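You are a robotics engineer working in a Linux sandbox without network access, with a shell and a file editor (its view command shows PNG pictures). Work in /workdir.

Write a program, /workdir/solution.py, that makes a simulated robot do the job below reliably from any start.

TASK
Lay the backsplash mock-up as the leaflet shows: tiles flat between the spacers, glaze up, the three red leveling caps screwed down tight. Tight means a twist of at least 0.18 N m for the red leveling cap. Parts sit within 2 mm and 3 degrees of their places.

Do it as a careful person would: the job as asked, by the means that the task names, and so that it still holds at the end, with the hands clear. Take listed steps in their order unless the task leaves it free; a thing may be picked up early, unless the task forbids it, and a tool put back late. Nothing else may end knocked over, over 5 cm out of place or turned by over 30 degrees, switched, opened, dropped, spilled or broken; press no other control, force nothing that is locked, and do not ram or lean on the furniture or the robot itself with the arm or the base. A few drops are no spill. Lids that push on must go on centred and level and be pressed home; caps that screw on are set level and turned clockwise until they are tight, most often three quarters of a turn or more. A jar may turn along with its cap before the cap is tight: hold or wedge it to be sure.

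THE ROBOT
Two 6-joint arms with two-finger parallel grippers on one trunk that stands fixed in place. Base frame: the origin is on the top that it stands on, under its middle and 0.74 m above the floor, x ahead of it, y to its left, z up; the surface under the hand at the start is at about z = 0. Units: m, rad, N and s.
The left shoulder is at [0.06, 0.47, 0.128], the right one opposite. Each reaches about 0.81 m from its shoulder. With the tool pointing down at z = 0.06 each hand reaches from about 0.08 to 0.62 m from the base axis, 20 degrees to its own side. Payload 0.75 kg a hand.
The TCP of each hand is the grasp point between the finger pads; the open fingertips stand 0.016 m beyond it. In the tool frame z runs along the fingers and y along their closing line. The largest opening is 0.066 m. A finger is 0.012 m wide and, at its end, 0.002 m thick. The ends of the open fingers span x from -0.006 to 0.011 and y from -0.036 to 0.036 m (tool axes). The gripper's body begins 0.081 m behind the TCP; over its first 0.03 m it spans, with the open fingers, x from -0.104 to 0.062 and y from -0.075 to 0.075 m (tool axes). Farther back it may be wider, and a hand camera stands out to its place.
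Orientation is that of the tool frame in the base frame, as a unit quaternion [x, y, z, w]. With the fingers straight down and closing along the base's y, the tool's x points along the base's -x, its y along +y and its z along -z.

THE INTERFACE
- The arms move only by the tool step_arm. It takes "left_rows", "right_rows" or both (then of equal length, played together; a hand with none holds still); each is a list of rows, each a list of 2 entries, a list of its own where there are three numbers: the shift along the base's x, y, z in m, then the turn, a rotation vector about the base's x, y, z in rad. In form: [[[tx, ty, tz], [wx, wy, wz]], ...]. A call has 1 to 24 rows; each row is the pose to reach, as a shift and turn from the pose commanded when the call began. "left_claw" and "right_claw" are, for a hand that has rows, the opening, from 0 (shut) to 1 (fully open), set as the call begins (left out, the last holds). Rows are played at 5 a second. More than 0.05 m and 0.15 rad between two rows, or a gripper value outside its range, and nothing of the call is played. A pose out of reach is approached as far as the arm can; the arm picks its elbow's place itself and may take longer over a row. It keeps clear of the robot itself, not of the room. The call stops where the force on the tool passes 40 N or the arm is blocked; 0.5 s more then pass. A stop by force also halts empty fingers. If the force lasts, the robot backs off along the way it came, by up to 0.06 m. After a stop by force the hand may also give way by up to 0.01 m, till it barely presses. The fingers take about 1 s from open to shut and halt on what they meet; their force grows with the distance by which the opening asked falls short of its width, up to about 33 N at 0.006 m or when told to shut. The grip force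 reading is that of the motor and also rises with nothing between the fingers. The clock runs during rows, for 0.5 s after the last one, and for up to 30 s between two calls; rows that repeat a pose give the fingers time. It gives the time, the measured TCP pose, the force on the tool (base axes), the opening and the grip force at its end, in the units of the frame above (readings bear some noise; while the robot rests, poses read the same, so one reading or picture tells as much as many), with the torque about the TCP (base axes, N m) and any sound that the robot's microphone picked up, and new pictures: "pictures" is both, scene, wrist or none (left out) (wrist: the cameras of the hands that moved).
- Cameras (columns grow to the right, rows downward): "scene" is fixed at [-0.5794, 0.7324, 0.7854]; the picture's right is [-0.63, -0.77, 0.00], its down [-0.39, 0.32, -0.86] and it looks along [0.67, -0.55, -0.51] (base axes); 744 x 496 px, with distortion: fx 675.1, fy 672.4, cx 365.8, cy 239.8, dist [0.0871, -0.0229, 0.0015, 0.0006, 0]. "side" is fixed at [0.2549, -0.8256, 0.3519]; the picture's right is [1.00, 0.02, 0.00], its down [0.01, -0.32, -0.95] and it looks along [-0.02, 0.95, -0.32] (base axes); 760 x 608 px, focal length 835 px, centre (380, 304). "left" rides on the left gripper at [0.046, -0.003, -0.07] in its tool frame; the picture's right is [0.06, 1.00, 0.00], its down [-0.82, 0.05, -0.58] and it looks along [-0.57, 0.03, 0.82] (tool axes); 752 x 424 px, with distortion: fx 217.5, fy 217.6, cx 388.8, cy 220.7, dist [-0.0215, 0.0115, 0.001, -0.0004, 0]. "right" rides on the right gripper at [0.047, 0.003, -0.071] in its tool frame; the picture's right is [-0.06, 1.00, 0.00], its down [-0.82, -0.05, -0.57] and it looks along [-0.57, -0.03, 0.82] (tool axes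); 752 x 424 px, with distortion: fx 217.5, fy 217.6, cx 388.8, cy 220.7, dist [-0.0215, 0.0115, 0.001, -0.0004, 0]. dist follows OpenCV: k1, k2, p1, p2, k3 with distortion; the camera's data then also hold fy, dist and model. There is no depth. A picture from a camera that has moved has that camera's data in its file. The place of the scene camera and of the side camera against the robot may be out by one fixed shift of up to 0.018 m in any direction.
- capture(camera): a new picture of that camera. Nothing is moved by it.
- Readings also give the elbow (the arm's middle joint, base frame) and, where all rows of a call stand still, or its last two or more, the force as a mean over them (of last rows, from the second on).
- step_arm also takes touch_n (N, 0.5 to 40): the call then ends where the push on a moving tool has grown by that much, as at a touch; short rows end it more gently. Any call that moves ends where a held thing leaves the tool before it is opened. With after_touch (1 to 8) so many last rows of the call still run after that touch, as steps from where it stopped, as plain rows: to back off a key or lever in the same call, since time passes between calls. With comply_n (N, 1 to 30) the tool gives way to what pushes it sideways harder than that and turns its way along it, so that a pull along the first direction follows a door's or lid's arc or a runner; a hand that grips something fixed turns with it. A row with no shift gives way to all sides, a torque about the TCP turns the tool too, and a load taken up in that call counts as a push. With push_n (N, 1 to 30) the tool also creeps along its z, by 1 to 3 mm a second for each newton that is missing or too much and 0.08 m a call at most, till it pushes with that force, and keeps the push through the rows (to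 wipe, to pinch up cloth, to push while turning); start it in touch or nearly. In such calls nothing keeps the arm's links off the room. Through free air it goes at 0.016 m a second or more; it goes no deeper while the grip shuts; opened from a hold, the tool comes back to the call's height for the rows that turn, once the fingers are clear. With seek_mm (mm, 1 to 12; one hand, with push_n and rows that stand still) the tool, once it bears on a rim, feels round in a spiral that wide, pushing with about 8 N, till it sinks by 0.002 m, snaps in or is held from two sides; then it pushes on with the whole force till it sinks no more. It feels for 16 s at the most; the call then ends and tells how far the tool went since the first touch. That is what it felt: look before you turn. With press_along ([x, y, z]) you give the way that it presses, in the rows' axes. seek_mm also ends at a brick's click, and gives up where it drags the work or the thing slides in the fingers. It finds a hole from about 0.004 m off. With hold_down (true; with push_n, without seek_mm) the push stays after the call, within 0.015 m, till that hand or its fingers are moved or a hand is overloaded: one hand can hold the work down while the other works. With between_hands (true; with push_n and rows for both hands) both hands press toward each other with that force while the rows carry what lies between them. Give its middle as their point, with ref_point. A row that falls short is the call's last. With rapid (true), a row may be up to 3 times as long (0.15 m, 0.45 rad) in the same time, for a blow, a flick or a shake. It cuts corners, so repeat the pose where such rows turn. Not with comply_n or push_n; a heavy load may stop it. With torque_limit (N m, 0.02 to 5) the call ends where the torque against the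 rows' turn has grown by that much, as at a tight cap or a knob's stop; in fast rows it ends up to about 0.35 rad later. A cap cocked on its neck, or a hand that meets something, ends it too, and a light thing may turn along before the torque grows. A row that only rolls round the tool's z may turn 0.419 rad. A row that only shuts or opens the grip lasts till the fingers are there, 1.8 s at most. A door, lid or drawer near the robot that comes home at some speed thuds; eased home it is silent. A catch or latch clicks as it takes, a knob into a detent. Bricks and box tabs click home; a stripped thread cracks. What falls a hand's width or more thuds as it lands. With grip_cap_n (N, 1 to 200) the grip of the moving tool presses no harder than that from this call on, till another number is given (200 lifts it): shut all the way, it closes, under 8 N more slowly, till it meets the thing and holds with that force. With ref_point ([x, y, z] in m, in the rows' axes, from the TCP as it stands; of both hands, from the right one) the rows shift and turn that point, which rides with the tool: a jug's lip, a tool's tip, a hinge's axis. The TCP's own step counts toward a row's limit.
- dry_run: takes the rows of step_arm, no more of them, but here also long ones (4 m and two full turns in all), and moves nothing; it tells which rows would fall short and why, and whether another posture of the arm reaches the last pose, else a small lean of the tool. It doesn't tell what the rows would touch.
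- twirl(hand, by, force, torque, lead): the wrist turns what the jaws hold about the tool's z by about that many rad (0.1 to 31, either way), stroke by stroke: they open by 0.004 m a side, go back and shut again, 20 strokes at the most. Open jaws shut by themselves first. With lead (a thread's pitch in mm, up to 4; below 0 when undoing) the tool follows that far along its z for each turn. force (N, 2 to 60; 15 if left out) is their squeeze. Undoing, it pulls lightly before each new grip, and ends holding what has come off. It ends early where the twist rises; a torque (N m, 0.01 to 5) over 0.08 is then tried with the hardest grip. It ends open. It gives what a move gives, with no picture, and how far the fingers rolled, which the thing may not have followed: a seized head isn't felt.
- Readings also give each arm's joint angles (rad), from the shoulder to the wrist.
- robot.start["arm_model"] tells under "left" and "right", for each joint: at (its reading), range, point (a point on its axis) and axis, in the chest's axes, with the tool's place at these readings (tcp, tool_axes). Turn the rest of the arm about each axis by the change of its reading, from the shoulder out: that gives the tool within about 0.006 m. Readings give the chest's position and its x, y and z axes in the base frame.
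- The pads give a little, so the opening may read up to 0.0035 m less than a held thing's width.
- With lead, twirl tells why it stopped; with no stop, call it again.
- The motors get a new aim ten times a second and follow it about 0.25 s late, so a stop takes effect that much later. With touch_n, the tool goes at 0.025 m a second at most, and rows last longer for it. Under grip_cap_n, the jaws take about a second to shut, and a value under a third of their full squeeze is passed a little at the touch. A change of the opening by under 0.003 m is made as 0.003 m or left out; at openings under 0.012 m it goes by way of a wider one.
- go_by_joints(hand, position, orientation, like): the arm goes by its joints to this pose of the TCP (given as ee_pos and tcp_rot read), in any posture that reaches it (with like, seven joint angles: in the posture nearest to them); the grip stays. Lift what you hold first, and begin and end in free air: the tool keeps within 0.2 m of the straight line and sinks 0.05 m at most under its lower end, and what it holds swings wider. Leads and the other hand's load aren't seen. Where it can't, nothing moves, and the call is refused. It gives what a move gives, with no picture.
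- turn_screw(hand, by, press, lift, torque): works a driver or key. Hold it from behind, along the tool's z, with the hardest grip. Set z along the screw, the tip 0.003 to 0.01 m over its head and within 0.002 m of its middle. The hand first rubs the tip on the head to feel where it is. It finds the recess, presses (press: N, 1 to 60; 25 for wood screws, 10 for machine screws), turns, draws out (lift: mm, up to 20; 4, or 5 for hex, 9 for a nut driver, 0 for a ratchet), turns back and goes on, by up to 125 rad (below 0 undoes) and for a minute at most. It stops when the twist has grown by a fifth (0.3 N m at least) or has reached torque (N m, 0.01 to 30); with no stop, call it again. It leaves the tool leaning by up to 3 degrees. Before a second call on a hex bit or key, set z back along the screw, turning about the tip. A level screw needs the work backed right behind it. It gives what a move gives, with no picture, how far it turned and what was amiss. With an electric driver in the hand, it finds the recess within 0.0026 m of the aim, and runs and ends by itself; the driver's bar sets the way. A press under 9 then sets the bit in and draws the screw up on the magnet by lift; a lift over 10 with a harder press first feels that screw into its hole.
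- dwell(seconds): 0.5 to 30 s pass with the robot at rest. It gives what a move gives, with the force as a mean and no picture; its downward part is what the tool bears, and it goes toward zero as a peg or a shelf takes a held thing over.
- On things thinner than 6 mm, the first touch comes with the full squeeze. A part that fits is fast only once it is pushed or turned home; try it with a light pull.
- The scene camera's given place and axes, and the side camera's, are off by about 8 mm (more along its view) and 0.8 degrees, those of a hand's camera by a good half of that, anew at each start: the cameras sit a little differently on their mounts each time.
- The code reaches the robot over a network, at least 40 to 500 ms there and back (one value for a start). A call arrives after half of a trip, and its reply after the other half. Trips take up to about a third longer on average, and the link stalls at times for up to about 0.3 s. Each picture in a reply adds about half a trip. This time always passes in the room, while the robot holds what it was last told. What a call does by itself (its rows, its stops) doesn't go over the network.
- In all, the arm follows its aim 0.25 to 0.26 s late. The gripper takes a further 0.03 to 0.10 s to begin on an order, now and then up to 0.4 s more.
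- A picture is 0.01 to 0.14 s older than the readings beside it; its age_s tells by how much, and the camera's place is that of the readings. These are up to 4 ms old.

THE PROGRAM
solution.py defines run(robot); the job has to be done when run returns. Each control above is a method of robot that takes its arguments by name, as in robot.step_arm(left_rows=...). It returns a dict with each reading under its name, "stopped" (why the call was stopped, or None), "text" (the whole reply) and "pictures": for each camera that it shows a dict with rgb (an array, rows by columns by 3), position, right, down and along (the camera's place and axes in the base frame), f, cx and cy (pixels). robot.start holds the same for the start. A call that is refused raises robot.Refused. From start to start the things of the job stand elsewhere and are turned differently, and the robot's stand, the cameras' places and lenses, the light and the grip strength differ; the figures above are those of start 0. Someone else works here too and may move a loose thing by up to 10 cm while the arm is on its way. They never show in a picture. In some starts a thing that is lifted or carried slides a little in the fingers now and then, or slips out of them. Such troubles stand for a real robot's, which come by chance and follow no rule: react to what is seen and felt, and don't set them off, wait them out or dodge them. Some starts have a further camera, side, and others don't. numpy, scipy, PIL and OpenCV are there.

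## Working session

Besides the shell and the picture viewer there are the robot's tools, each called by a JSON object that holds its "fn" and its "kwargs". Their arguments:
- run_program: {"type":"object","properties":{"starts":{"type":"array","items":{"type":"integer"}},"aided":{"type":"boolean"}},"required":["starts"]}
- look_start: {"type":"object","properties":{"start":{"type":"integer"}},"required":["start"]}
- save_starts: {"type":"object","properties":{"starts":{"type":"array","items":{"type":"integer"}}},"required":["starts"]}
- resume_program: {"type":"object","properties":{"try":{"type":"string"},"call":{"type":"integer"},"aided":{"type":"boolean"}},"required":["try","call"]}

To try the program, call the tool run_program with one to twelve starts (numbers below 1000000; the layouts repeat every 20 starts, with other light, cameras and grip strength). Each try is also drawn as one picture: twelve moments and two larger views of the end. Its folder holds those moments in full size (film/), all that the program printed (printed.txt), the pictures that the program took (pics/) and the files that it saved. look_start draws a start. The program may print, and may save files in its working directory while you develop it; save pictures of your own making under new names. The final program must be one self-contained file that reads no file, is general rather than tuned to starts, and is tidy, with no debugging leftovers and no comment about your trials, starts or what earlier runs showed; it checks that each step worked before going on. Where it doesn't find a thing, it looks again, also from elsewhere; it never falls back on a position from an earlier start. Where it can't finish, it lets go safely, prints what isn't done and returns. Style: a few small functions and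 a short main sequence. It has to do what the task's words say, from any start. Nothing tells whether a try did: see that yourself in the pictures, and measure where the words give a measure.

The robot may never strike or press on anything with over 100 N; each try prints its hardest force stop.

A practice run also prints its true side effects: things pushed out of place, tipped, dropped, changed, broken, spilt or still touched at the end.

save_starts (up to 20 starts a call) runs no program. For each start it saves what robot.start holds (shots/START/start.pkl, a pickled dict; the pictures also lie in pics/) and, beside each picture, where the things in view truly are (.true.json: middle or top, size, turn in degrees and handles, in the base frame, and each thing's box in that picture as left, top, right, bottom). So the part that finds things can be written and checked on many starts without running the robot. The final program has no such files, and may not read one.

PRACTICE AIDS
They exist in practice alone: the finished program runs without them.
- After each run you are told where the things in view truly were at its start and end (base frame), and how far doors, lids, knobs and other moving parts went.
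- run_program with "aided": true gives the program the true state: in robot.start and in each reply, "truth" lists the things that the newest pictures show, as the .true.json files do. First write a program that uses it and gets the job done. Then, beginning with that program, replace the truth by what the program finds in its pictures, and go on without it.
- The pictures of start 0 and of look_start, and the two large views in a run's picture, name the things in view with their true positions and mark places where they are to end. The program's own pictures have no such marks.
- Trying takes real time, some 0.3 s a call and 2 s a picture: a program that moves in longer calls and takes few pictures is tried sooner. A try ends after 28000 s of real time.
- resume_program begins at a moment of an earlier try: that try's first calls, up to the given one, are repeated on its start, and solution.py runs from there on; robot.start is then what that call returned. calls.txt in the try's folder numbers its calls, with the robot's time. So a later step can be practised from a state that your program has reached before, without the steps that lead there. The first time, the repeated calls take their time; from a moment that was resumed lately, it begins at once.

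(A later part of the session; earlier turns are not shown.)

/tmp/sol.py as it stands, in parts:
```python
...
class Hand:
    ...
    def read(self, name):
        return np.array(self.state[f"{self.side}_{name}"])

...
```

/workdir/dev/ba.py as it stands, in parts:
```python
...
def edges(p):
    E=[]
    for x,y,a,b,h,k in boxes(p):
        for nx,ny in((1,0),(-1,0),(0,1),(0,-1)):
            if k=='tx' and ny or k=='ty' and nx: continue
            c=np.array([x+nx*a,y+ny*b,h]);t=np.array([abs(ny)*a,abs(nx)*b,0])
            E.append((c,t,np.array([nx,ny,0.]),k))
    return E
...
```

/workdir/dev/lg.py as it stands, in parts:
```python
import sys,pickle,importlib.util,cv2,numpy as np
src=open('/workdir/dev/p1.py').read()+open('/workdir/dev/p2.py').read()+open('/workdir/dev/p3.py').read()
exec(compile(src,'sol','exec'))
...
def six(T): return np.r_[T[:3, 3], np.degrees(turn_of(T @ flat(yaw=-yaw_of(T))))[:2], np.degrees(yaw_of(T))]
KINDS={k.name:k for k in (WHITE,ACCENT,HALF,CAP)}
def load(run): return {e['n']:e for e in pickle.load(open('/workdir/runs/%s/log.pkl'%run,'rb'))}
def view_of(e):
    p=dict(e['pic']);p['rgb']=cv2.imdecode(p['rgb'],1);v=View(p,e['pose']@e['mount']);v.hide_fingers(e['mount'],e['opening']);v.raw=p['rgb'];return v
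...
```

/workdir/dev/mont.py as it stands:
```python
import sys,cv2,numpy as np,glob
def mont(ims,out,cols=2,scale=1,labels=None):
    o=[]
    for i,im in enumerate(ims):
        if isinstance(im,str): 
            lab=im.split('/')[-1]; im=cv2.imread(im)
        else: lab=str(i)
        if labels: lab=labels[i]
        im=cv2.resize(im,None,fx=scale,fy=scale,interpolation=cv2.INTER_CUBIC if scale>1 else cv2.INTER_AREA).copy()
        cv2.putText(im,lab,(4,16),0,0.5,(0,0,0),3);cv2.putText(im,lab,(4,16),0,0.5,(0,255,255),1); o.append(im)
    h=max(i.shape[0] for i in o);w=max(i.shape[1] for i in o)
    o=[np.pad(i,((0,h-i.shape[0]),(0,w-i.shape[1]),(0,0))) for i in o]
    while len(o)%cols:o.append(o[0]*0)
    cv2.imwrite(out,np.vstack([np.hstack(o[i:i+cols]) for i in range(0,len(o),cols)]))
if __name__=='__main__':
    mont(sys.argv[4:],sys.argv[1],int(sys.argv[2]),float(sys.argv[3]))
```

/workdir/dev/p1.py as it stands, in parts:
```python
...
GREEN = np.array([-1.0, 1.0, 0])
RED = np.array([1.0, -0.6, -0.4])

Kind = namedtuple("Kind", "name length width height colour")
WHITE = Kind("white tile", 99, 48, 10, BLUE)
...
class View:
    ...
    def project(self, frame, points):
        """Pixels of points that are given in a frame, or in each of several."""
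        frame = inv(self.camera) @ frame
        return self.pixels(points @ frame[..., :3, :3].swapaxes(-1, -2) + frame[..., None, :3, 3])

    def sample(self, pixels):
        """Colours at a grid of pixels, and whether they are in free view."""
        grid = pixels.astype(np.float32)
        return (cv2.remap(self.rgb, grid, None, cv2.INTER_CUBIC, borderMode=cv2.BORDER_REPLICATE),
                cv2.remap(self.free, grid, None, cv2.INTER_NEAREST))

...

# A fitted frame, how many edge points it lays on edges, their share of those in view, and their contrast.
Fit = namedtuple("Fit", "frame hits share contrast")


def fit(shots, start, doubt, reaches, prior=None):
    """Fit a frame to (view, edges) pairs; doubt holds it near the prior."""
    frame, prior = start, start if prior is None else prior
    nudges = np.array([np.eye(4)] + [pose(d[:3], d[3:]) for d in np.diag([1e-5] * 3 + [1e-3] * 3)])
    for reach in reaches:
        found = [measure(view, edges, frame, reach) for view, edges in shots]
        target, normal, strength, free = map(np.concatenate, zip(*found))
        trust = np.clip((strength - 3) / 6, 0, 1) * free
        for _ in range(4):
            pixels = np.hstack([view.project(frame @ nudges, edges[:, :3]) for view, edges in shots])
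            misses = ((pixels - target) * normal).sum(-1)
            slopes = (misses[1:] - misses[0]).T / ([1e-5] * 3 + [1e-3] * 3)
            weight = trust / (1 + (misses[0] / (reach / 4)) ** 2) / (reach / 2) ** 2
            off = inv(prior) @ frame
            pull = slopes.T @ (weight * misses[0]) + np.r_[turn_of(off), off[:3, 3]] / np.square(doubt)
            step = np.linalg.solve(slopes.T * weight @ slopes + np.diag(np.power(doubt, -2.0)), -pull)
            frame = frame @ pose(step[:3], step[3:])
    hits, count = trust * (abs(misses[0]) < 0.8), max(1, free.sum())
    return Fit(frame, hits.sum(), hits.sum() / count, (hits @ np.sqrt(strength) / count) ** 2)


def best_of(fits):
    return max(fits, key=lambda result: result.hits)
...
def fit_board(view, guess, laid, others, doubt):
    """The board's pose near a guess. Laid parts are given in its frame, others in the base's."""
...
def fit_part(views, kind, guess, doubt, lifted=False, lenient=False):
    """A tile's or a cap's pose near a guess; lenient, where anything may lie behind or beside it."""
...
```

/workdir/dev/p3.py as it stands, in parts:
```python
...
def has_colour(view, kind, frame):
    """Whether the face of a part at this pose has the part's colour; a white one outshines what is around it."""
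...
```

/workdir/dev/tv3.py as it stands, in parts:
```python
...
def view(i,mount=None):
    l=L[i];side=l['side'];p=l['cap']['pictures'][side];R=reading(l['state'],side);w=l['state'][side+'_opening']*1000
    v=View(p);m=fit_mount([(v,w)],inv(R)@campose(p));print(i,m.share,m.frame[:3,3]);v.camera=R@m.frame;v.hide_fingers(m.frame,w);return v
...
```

View /tmp/a.jpg

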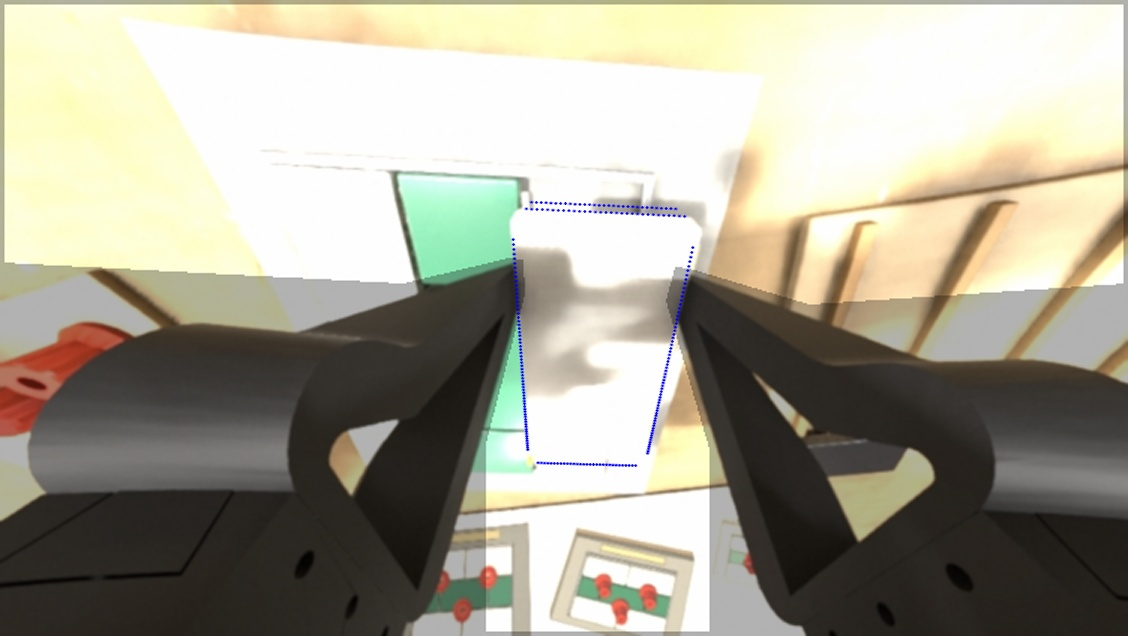

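```bash
cd /workdir && python - <<'E'
s=open('dev/p1.py').read()
s=s.replace('''    hits, count = trust * (abs(misses[0]) < 0.8), max(1, free.sum())
    return Fit(frame, hits.sum(), hits.sum() / count, (hits @ np.sqrt(strength) / count) ** 2)
''','''    hits, count = trust * (abs(misses[0]) < 0.8), max(1, free.sum())
    colours = np.vstack([view.sample(view.project(frame, edges[None, :, :3]))[0][0] for view, edges in shots])
    lost = np.sum(free & (hits == 0) & (colours.min(1) > GLARE))
    return Fit(frame, hits.sum(), hits.sum() / (count - lost / 2), (hits @ np.sqrt(strength) / count) ** 2)
''')
s=s.replace('''# A fitted frame, how many edge points it lays on edges, their share of those in view, and their contrast.
''','''# A fitted frame, how many edge points it lays on edges, their share of those in view, and their contrast.
# A point that is lost in glare counts as half in view.
''')
s=s.replace('''RED = np.array([1.0, -0.6, -0.4])
''','''RED = np.array([1.0, -0.6, -0.4])
GLARE = 246  # the brightness from which a picture is burnt out
''')
open('dev/p1.py','w').write(s)
E
cat > /tmp/g.py <<'E'
exec(open('/workdir/dev/lg.py').read())
for run in ('039_start105','039_start1088','033_start105'):
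    L=load(run); B=[];H=[];P=[]
    for n,e in L.items():
        if not e['fits'] or e['side']!='left': continue
        v=view_of(e)
        for f in e['fits']:
            v.camera=f[1]
            if f[0]=='board' and f[-1][2]<.62:
                r=fit_board(v,f[2],[(KINDS[k],T) for k,T in f[3]],[(KINDS[k],T) for k,T in f[4]],f[5]); B.append('#%d %.2f>%.2f'%(n,f[-1][2],r.share))
            elif f[0]=='white tile' and f[5] and f[-1][2]<.7:
                r=fit_part([v],WHITE,f[2],f[4],True,True); H.append('#%d %.2f>%.2f'%(n,f[-1][2],r.share))
            elif f[0]=='white tile' and not f[5] and len(f[3])==1 and f[4][5]==6:
                r=fit_part([v],WHITE,f[2],f[4])
                if f[-1][2]<=.8<r.share: P.append((n,six(r.frame),f[-1][2],r.share,has_colour(v,WHITE,r.frame)))
    print(run,'board',*B);print('hold',*H);print('new finds',P)
E
python /tmp/g.py
```

```text
039_start105 board #3 0.52>0.62 #3 0.48>0.56 #4 0.47>0.58 #4 0.47>0.58 #37 0.61>0.70 #37 0.61>0.70 #68 0.62>0.70 #78 0.58>0.68 #78 0.40>0.49 #79 0.62>0.75 #79 0.62>0.74
hold #10 0.63>0.69 #26 0.70>0.76 #63 0.69>0.76 #64 0.65>0.74 #64 0.65>0.74 #75 0.40>0.51 #75 0.44>0.56 #87 0.61>0.66 #87 0.62>0.67
new finds []
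039_start1088 board #3 0.52>0.52
hold #75 0.67>0.72 #75 0.68>0.74 #76 0.69>0.73 #76 0.69>0.73 #85 0.70>0.75 #86 0.66>0.75 #86 0.66>0.75
new finds [(79, array([434.0, 350.6,  31.0,  -0.7,  -2.8,  92.1]), np.float64(0.779083984973384), np.float64(0.8075870575943614), np.True_)]
033_start105 board #3 0.53>0.63 #3 0.48>0.57 #4 0.47>0.58 #4 0.56>0.63 #5 0.43>0.55 #5 0.43>0.55 #10 0.38>0.45 #10 0.33>0.41 #13 0.58>0.67 #13 0.50>0.56 #14 0.43>0.56 #14 0.44>0.57 #88 0.62>0.73 #88 0.62>0.73 #96 0.62>0.71 #96 0.62>0.71
hold #10 0.63>0.74 #10 0.62>0.73 #22 0.70>0.79 #23 0.70>0.76 #88 0.61>0.72 #88 0.62>0.73 #105 0.59>0.69 #105 0.58>0.67
new finds [(16, array([235.0, -50.9,  46.9,   0.7,  -1.5, 170.4]), np.float64(0.7892859869533115), np.float64(0.846608432933161), np.False_)]
```

```bash
cd /workdir && python final.py && wc solution.py && awk 'length>120' solution.py | head && python -m pyflakes solution.py; cat final.py
```

```text
1299 lines; longest 120
 1299  8522 62377 solution.py
import re
src=''.join(open('/workdir/dev/p%d.py'%i).read() for i in (1,2,3))
src=''.join(l for l in src.splitlines(True) if not re.match(r'\s*(say|truth_on_board)\(',l))
assert 'say(' not in src and 'six(' not in src and 'truth' not in src
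compile(src,'solution.py','exec')
open('/workdir/solution.py','w').write(src)
print(len(src.splitlines()),'lines; longest',max(map(len,src.splitlines())))
python3.13: No module named pyflakes
```

```bash
cd /workdir && sed -n 1,420p solution.py
```

```text
"""Lay the backsplash mock-up: seven tiles between the spacers, then three leveling caps.

Lengths are in mm and angles in rad. Poses are 4 x 4 matrices. The board's frame lies on the
bed in the middle of the tile field, x along the rows and y away from the label. A tile's
frame lies in the middle of its glaze, a cap's in the middle of its top.
"""
import contextlib
import itertools
from collections import namedtuple

import cv2
import numpy as np
from numpy.linalg import inv, norm
from scipy.spatial.transform import Rotation

DEG = np.pi / 180

# Weights of red, green and blue that bring out a colour.
BRIGHT = np.array([1, 1, 1]) / 3
COOL = np.array([-0.8, -0.8, 1.6])
BLUE = np.array([0, 0.3, 0.7])
GREEN = np.array([-1.0, 1.0, 0])
RED = np.array([1.0, -0.6, -0.4])
GLARE = 246  # the brightness from which a picture is burnt out

Kind = namedtuple("Kind", "name length width height colour")
WHITE = Kind("white tile", 99, 48, 10, BLUE)
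ACCENT = Kind("green accent tile", 99, 48, 10, GREEN)
HALF = Kind("green half tile", 48, 48, 10, GREEN)
CAP = Kind("leveling cap", 37, 37, 33, RED)

TIP = 16.0  # from the TCP to the fingertips
BED_Z = 30.0  # the bed's height in the base frame
BACKER = 12.0  # the grey board's thickness
RIM = 5.0  # the height of spacers and trim over the bed
STRAP_TOP = 34.0  # the height of the threaded straps over the bed
STRAPS = [(0, 25.5), (-51, -25.5), (51, -25.5)]
# Rectangles on the bed, as middle x, middle y, half length in x, half length in y.
SPACERS = ([(x, y, 10.8, 1) for x in (-84.2, -25.1, 25.1, 84.2) for y in (-25.5, 25.5)]
           + [(x, y, 1, 13.8) for x, y in ((0, 51), (0, -51), (51, 0), (-51, 0))])
TRIM = [(0, 77.3, 101.3, 1.75), (0, -77.3, 101.3, 1.75), (103, 0, 1.75, 75.6), (-103, 0, 1.75, 75.6)]
OUTLINE = (0, -4.75, 140, 110)
LABEL = (0, -99.2, 75.3, 8.05)


# ---------------------------------------------------------------- poses

def pose(turn=(0, 0, 0), shift=(0, 0, 0)):
    matrix = np.eye(4)
    matrix[:3, :3] = cv2.Rodrigues(np.array(turn, float))[0]
    matrix[:3, 3] = shift
    return matrix


def flat(x=0, y=0, z=0, yaw=0):
    return pose((0, 0, yaw), (x, y, z))


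def moved(frame, points):
    return np.asarray(points, float) @ frame[:3, :3].T + frame[:3, 3]


def turn_of(frame):
    return Rotation.from_matrix(frame[:3, :3]).as_rotvec()


def yaw_of(frame):
    return np.arctan2(frame[1, 0], frame[0, 0])


def wrap(angle, period=2 * np.pi):
    return (angle + period / 2) % period - period / 2


# ---------------------------------------------------------------- pictures

class View:
    """A hand camera's picture, with the camera's pose and a mask of what the fingers leave free."""

    def __init__(self, picture, camera=np.eye(4)):
        self.rgb = cv2.GaussianBlur(picture["rgb"].astype(np.float32), (0, 0), 0.6)
        self.focal = np.array([picture["f"], picture.get("fy", picture["f"])])
        self.centre = np.array([picture["cx"], picture["cy"]])
        self.dist = picture.get("dist", np.zeros(5))
        self.camera = camera
        self.free = np.pad(np.ones(np.array(self.rgb.shape[:2]) - 6, np.float32), 3)

    def eye(self, frame):
        """The camera's place in a frame."""
        return moved(inv(frame), self.camera[:3, 3])

    def pixels(self, points):
        """Pixels of points in the camera's frame."""
        xy = np.clip(points[..., :2] / np.maximum(points[..., 2:], 1), -3, 3)
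        x, y, r = xy[..., 0], xy[..., 1], (xy ** 2).sum(-1)
        k1, k2, p1, p2, k3 = self.dist
        gain = 1 + r * (k1 + r * (k2 + r * k3))
        bent = np.stack([x * gain + 2 * p1 * x * y + p2 * (r + 2 * x * x),
                         y * gain + 2 * p2 * x * y + p1 * (r + 2 * y * y)], -1)
        return bent * self.focal + self.centre

    def project(self, frame, points):
        """Pixels of points that are given in a frame, or in each of several."""
        frame = inv(self.camera) @ frame
        return self.pixels(points @ frame[..., :3, :3].swapaxes(-1, -2) + frame[..., None, :3, 3])

    def sample(self, pixels):
        """Colours at a grid of pixels, and whether they are in free view."""
        grid = pixels.astype(np.float32)
        return (cv2.remap(self.rgb, grid, None, cv2.INTER_CUBIC, borderMode=cv2.BORDER_REPLICATE),
                cv2.remap(self.free, grid, None, cv2.INTER_NEAREST))

    def plan(self, frame, half, step):
        """The picture as laid on the x-y plane of a frame, out to +-half."""
        x, y = np.meshgrid(np.arange(-half, half + 1, step), np.arange(-half, half + 1, step))
        return self.sample(self.project(frame, np.stack([x, y, 0 * x], -1)))

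    def hide_fingers(self, mount, opening):
        """Mask the part of the picture that the fingers cover."""
        rows, columns = self.free.shape
        for side in (-1, 1):
            corners = np.array([(-18, 3, -26), (-2, -1.2, 16.5), (9.5, -1.2, 16.5), (9.5, 3, 16.5), (17, 17.5, -16)])
            rim = self.pixels(moved(inv(mount), (corners + (0, opening / 2, 0)) * (1, side, 1)))
            edge = columns * (side > 0)
            around = [(edge, rim[-1, 1] - 14), (edge, rows), (rim[0, 0], rows)]
            cv2.fillPoly(self.free, [np.vstack([rim, around]).astype(np.int32)], 0)


# ---------------------------------------------------------------- edge models
# An edge model has a row for each point: place, tangent, outward way, the colour that is
# stronger inside the edge than outside it, and how much any other change of colour counts.

def line(start, end, outward, colour, spacing=2.5, lenience=0):
    """The edge points along a straight edge, short of its ends."""
    start, end = np.array(start, float), np.array(end, float)
    length = norm(end - start)
    margin = min(0.08, 8 / length)
    share = np.linspace(margin, 1 - margin, max(2, int(length / spacing)))[:, None]
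    rest = np.r_[(end - start) / length, outward, colour, lenience]
    return np.c_[start + share * (end - start), np.tile(rest, (len(share), 1))]


def sides(box, z, eye):
    """For each side of a level rectangle: its ends, its outward way, and whether it faces the eye."""
    x, y, a, b = box
    for nx, ny in ((1, 0), (-1, 0), (0, 1), (0, -1)):
        middle, half = np.array([x + nx * a, y + ny * b, z]), np.array([abs(ny) * a, abs(nx) * b, 0])
        yield middle - half, middle + half, (nx, ny, 0), (eye - middle) @ (nx, ny, 0) > 0


def placed(frame, edges):
    turn = frame[:3, :3].T
    return np.c_[moved(frame, edges[:, :3]), edges[:, 3:6] @ turn, edges[:, 6:9] @ turn, edges[:, 9:]]


def unhidden(edges, eye, things):
    """The edge points that none of the things, given as (kind, frame), hides from the eye."""
    for kind, frame in things:
        half = np.array([kind.length, kind.width, kind.height]) / 2
        inside = inv(frame @ flat(z=-half[2]))
        start = moved(inside, eye)
        way = moved(inside, edges[:, :3]) - start + 1e-9
        bounds = (np.array([-half - 1, half + (1, 1, -0.5)])[:, None] - start) / way
        enter, leave = bounds.min(0).max(1), bounds.max(0).min(1)
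        edges = edges[(enter > leave) | (enter > 1)]
    return edges


def finger_edges(opening):
    """The outlines of the two dark fingers, in the tool's frame."""
    edges = []
    for side in (-1, 1):
        def at(x, y, z):
            return x, side * (opening / 2 + y), z
        edges += [line(at(0, -0.2, TIP), at(7.5, -0.2, TIP), (0, -side, 0), -BRIGHT, 0.7),
                  line(at(-1.04, -0.2, TIP), at(-16.83, 4.25, -26), (0, -side, 0), -BRIGHT, 1.7),
                  line(at(8.45, 2.41, TIP), at(15.11, 17.57, -18), (1, 0, 0), -BRIGHT, 1.5)]
    return np.vstack(edges)


def tile_edges(kind, eye, lifted, lenient):
    """The edges of a tile's glaze. A lifted tile also shows its lower edges."""
    glossy = kind.colour is GREEN
    inset = 0.15 if glossy else 0.25
    edges = []
    for start, end, outward, facing in sides((0, 0, kind.length / 2 - inset, kind.width / 2 - inset), -0.3, eye):
        lenience = (lenient or glossy and not facing) / 2
        edges.append(line(start, end, outward, kind.colour + (glossy and facing) * BRIGHT / 2, 1.5, lenience))
        if lifted and (eye - start) @ outward > 12:
            edges.append(line(start - (0, 0, 9.4), end - (0, 0, 9.4), outward, kind.colour, 1.5, lenience))
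    return np.vstack(edges)


def cap_edges(eye):
    """The hole in a cap's top, and the rim of its foot where the top does not hide it."""
    angle = np.arange(0, 360, 6) * DEG
    outward = np.c_[np.cos(angle), np.sin(angle), 0 * angle]
    tangent = np.c_[-np.sin(angle), np.cos(angle), 0 * angle]
    hole = np.c_[outward * 5, tangent, outward, np.tile((-1, 0, 0, 0), (len(angle), 1))]
    rim = outward * 19.05
    rim[:, 2] = np.where(((eye - rim) * outward).sum(1) > 0, -33, -28)
    on_top = rim + (eye - rim) * np.linspace(0, 1, 12)[:, None, None] * (-rim[:, 2:] / (eye[2] - rim[:, 2:]))
    seen = norm(on_top[..., :2], axis=-1).min(0) > 15.5
    return np.vstack([hole[::2], np.c_[rim, tangent, outward, np.tile((*RED, 0), (len(angle), 1))][seen]])


def part_edges(kind, eye, lifted=False, lenient=False):
    return cap_edges(eye) if kind is CAP else tile_edges(kind, eye, lifted, lenient)


def board_edges(eye, fine=True):
    """The label, the grey board's outline, and the spacers and trim with those of their dark sides that show."""
    edges = [line(a, b, out, -COOL, 3) for a, b, out, _ in sides(LABEL, 0, eye)]
    for a, b, out, facing in sides(OUTLINE, 0, eye):
        grey_side = np.array([0, 0, BACKER * facing])
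        edges.append(line(a - grey_side, b - grey_side, out, COOL, 3))
        if (eye - a) @ out > 10:
            edges.append(line(a, b, out, BRIGHT, 3))
    for box in (SPACERS + TRIM) * fine:
        for a, b, out, facing in sides(box, 0, eye):
            top, shows = np.array([0, 0, RIM + 0.3]), (eye - a) @ out > norm(eye - (a + b) / 2) ** 2 / 600
            if norm(b - a) > 10 and (shows or not facing):
                edges.append(line(a + top, b + top, out, BRIGHT, 2 if box in SPACERS and not facing else 3))
                edges += [line(a, b, out, -BRIGHT, 3)] * int(shows)
    return np.vstack(edges)


# ---------------------------------------------------------------- fitting

def measure(view, edges, frame, reach):
    """Look across each edge point for the edge: its pixel, normal and strength, and whether it is in view."""
    here = view.project(frame, edges[:, :3])
    tangent = view.project(frame, edges[:, :3] + 0.1 * edges[:, 3:6]) - here
    normal = tangent[:, ::-1] * (1, -1) / (norm(tangent, axis=1, keepdims=True) + 1e-12)
    normal *= np.sign(((view.project(frame, edges[:, :3] + 0.1 * edges[:, 6:9]) - here) * normal).sum(1))[:, None]
    steps = np.arange(-reach - 1, reach + 1.1, 0.5)
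    colours, free = view.sample(here[:, None] + steps[:, None] * normal[:, None])
    change = (colours[:, :-2] - colours[:, 2:]) * free[:, 1:-1, None]
    slope = np.einsum("nsc,nc->ns", change, edges[:, 9:12]).clip(0)
    slope += (reach <= 2) * edges[:, 12:] * norm(change, axis=2)
    before, middle, after, steps = slope[:, :-2], slope[:, 1:-1], slope[:, 2:], steps[2:-2]
    peaks = np.where((middle >= before) & (middle > after), middle, 0)
    best = np.arange(len(edges)), (peaks * np.exp(-0.7 * (steps / reach) ** 2)).argmax(1)
    bend = np.minimum(before[best] - 2 * middle[best] + after[best], -1e-6)
    offset = steps[best[1]] + np.clip(0.25 * (before[best] - after[best]) / bend, -0.5, 0.5)
    return here + offset[:, None] * normal, normal, peaks[best], free[:, len(steps) // 2 + 2] > 0


# A fitted frame, how many edge points it lays on edges, their share of those in view, and their contrast.
# A point that is lost in glare counts as half in view.
Fit = namedtuple("Fit", "frame hits share contrast")


def fit(shots, start, doubt, reaches, prior=None):
    """Fit a frame to (view, edges) pairs; doubt holds it near the prior."""
    frame, prior = start, start if prior is None else prior
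    nudges = np.array([np.eye(4)] + [pose(d[:3], d[3:]) for d in np.diag([1e-5] * 3 + [1e-3] * 3)])
    for reach in reaches:
        found = [measure(view, edges, frame, reach) for view, edges in shots]
        target, normal, strength, free = map(np.concatenate, zip(*found))
        trust = np.clip((strength - 3) / 6, 0, 1) * free
        for _ in range(4):
            pixels = np.hstack([view.project(frame @ nudges, edges[:, :3]) for view, edges in shots])
            misses = ((pixels - target) * normal).sum(-1)
            slopes = (misses[1:] - misses[0]).T / ([1e-5] * 3 + [1e-3] * 3)
            weight = trust / (1 + (misses[0] / (reach / 4)) ** 2) / (reach / 2) ** 2
            off = inv(prior) @ frame
            pull = slopes.T @ (weight * misses[0]) + np.r_[turn_of(off), off[:3, 3]] / np.square(doubt)
            step = np.linalg.solve(slopes.T * weight @ slopes + np.diag(np.power(doubt, -2.0)), -pull)
            frame = frame @ pose(step[:3], step[3:])
    hits, count = trust * (abs(misses[0]) < 0.8), max(1, free.sum())
    colours = np.vstack([view.sample(view.project(frame, edges[None, :, :3]))[0][0] for view, edges in shots])
    lost = np.sum(free & (hits == 0) & (colours.min(1) > GLARE))
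    return Fit(frame, hits.sum(), hits.sum() / (count - lost / 2), (hits @ np.sqrt(strength) / count) ** 2)


def best_of(fits):
    return max(fits, key=lambda result: result.hits)


def spread(tilt, yaw, across, height):
    """The doubt about a pose, from degrees of tilt and yaw and from mm across and in height."""
    return np.array([tilt * DEG, tilt * DEG, yaw * DEG, across, across, height], float)


def likely_shifts(view, edges, frame, shifts, count):
    """Those of the shifts of a frame that lay its edges best on the picture's."""
    normal = measure(view, edges, frame, 1)[1]
    pixels = view.project(frame, edges[:, :3] + shifts[:, None])
    (inner, free), (outer, _) = view.sample(pixels - 2 * normal), view.sample(pixels + 2 * normal)
    score = (np.clip(np.einsum("knc,nc->kn", inner - outer, edges[:, 9:12]), -20, 40) * free).sum(1)
    return [frame @ pose(shift=shift) for shift in shifts[np.argsort(-score)[:count]]]


def grid(*axes):
    return np.array(list(itertools.product(*axes)), float)


def fit_mount(shots, nominal):
    """The camera's true pose on the hand, from the fingers' outlines in (view, opening) pairs."""
    shots = [(view, finger_edges(opening)) for view, opening in shots]
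    steps = np.arange(-16, 17, 2)
    starts = likely_shifts(*shots[0], inv(nominal), grid(steps, steps, steps), 6)
    fits = [fit(shots, start, spread(0.6, 0.6, 8, 8), (5, 3, 2, 1.5, 1.5), inv(nominal)) for start in starts]
    return best_of(fits)._replace(frame=inv(best_of(fits).frame))


def fit_board(view, guess, laid, others, doubt):
    """The board's pose near a guess. Laid parts are given in its frame, others in the base's."""
    eye = view.eye(guess)
    others = [(kind, inv(guess) @ frame) for kind, frame in others]
    edges = [unhidden(board_edges(eye), eye, laid + others)]
    for kind, frame in laid:
        outline = placed(frame, part_edges(kind, view.eye(guess @ frame)))[::3]
        edges.append(unhidden(outline, eye, others + [part for part in laid if part[0] is CAP and kind is not CAP]))
    shots = [(view, np.vstack(edges))]
    coarse = [(view, unhidden(board_edges(eye, False), eye, laid + others))]
    steps = np.linspace(-2, 2, 17) * doubt[3]
    starts = [guess, fit(coarse, guess, doubt, (16, 12, 8, 5, 3)).frame]
    starts += distinct(likely_shifts(*shots[0], guess, grid(steps, steps, (-doubt[5], 0, doubt[5])), 60), 2.5)[:3]
    best = best_of(fit(shots, start, doubt, (6, 4, 3, 2, 1.5), guess) for start in starts)
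    starts = [best.frame @ flat(*shift) for shift in ((3, 0), (-3, 0), (0, 3), (0, -3))]
    return best_of([best] + [fit(shots, start, doubt, (3, 3, 2, 1.5), guess) for start in starts if best.share < 0.8])


def fit_part(views, kind, guess, doubt, lifted=False, lenient=False):
    """A tile's or a cap's pose near a guess; lenient, where anything may lie behind or beside it."""
    shots = [(view, part_edges(kind, view.eye(guess), lifted, lenient)) for view in views]
    steps = np.linspace(-2, 2, 11)
    shifts = grid(steps * doubt[3], steps * doubt[4], steps[1::2] * doubt[5])
    starts = [guess] + [start for shot in shots for start in likely_shifts(*shot, guess, shifts, 2)]
    near = fit(shots, guess, doubt, (2, 2, 2, 1.5))
    fits = [fit(shots, start, doubt, (6, 4, 3, 2, 1.5), guess) for start in starts]
    if lenient:
        return best_of(fits) if best_of(fits).hits > near.hits * (1.12 if lifted else 1) else near
    sharpest = max(result.contrast for result in [near] + fits)
    return best_of(result for result in [near] + fits if result.contrast >= 0.85 * sharpest)


# ---------------------------------------------------------------- searching

def search_board(view, around):
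    """A rough pose of the board: a grey rectangle with a yellow label, on warm wood."""
    half, step = 320, 4
    colours, free = view.plan(flat(*around, BED_Z), half, step)
    warmth = np.log((colours[..., :2].clip(0).mean(-1) + 10) / (colours[..., 2].clip(0) + 10))
    level = np.percentile(warmth[free > 0], (10, 75)).mean()
    grey = (np.clip((level - warmth) / 0.08, -1, 1) * free).astype(np.float32)
    x, y = np.meshgrid(*[np.arange(-200, 201, step)] * 2)
    best = (-np.inf,)
    for yaw in np.arange(0, 360, 3) * DEG:
        along, across = x * np.cos(yaw) + y * np.sin(yaw), y * np.cos(yaw) - x * np.sin(yaw)

        def within(box, margin=0):
            return 1.0 * (abs(along - box[0]) < box[2] + margin) * (abs(across - box[1]) < box[3] + margin)
        pattern = 2 * within(OUTLINE) - within(OUTLINE, 14) - 0.7 * within(OUTLINE, -30) - 2 * within(LABEL)
        _, score, _, (column, row) = cv2.minMaxLoc(cv2.filter2D(grey, -1, pattern, borderType=cv2.BORDER_CONSTANT))
        best = max(best, (score, column * step - half, row * step - half, yaw))
    return flat(around[0] + best[1], around[1] + best[2], BED_Z, best[3])


def search_tiles(view, kind, around, z, half=220):
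    """Rough poses of rectangles of a tile's size and colour that stand out on all four sides."""
    step, found = 2, []
    a, b = kind.length // 2 // step, kind.width // 2 // step
    for yaw in np.arange(0, 90 if kind is HALF else 180, 5) * DEG:
        frame = flat(*around, z, yaw)
        colours, free = view.plan(frame, half, step)
        tone = (colours @ kind.colour).astype(np.float32)
        contrast = []
        for axis, reach, length in ((1, a, b), (0, b, a)):
            window = (1, 2 * length - 5) if axis else (2 * length - 5, 1)
            seen = np.roll(free, 2, axis) * np.roll(free, -2, axis)
            rise = np.clip(np.roll(tone, -2, axis) - np.roll(tone, 2, axis), -50, 50) * seen
            rise = cv2.blur(rise, window) / np.maximum(cv2.blur(seen, window), 0.5)
            contrast += [np.roll(rise, reach, axis), -np.roll(rise, -reach, axis)]
        score = np.min(contrast, 0) + 0.3 * np.mean(contrast, 0)
        peaks = (score == cv2.dilate(score, np.ones((15, 15)))) & (np.min(contrast, 0) > 8)
        for row, column in np.argwhere(peaks):
            found.append((score[row, column], frame @ flat(column * step - half, row * step - half)))
    return distinct([frame for _, frame in sorted(found, key=lambda item: -item[0])])


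def search_caps(view, around, z, half=220):
    """Rough poses of caps: dark holes in red tops."""
    colours, free = view.plan(flat(*around, z), half, 1)
    red, rest = colours[..., 0], colours[..., 1:].mean(-1)
    ring = cv2.circle(np.zeros((23, 23), np.float32), (11, 11), 9, 1, 1)
    all_red = cv2.filter2D(((red > 1.45 * rest + 10) & (free > 0)).astype(np.float32), -1, ring / ring.sum())
    dark = 1 - cv2.blur(red, (5, 5)) / (cv2.filter2D(red, -1, ring / ring.sum()) + 1)
    score = (dark * (all_red > 0.9)).astype(np.float32)
    rows, columns = np.nonzero((score == cv2.dilate(score, np.ones((21, 21)))) & (score > 0.35))
    order = np.argsort(-score[rows, columns])
    return distinct([flat(around[0] + columns[i] - half, around[1] + rows[i] - half, z) for i in order])


def distinct(frames, apart=25):
    """The frames without those that lie near an earlier one."""
    kept = []
    for frame in frames:
        if all(norm((frame - other)[:2, 3]) > apart for other in kept):
            kept.append(frame)
    return kept


# ---------------------------------------------------------------- the hands

DOWN = np.diag([-1.0, 1, -1, 1])
WEIGHT = np.array([1, 1, 0.6, 70, 70, 80])  # how much each shift and turn counts in a miss
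FINGERTIP = np.array([3.7, 0, TIP])
FULL_OPENING = 66.0
EASY_STRETCH, FULL_STRETCH = 575, 600  # from the shoulder to the wrist


class Trouble(Exception):
    """A step that did not work."""


def above(frame, height):
    return flat(z=height) @ frame
```

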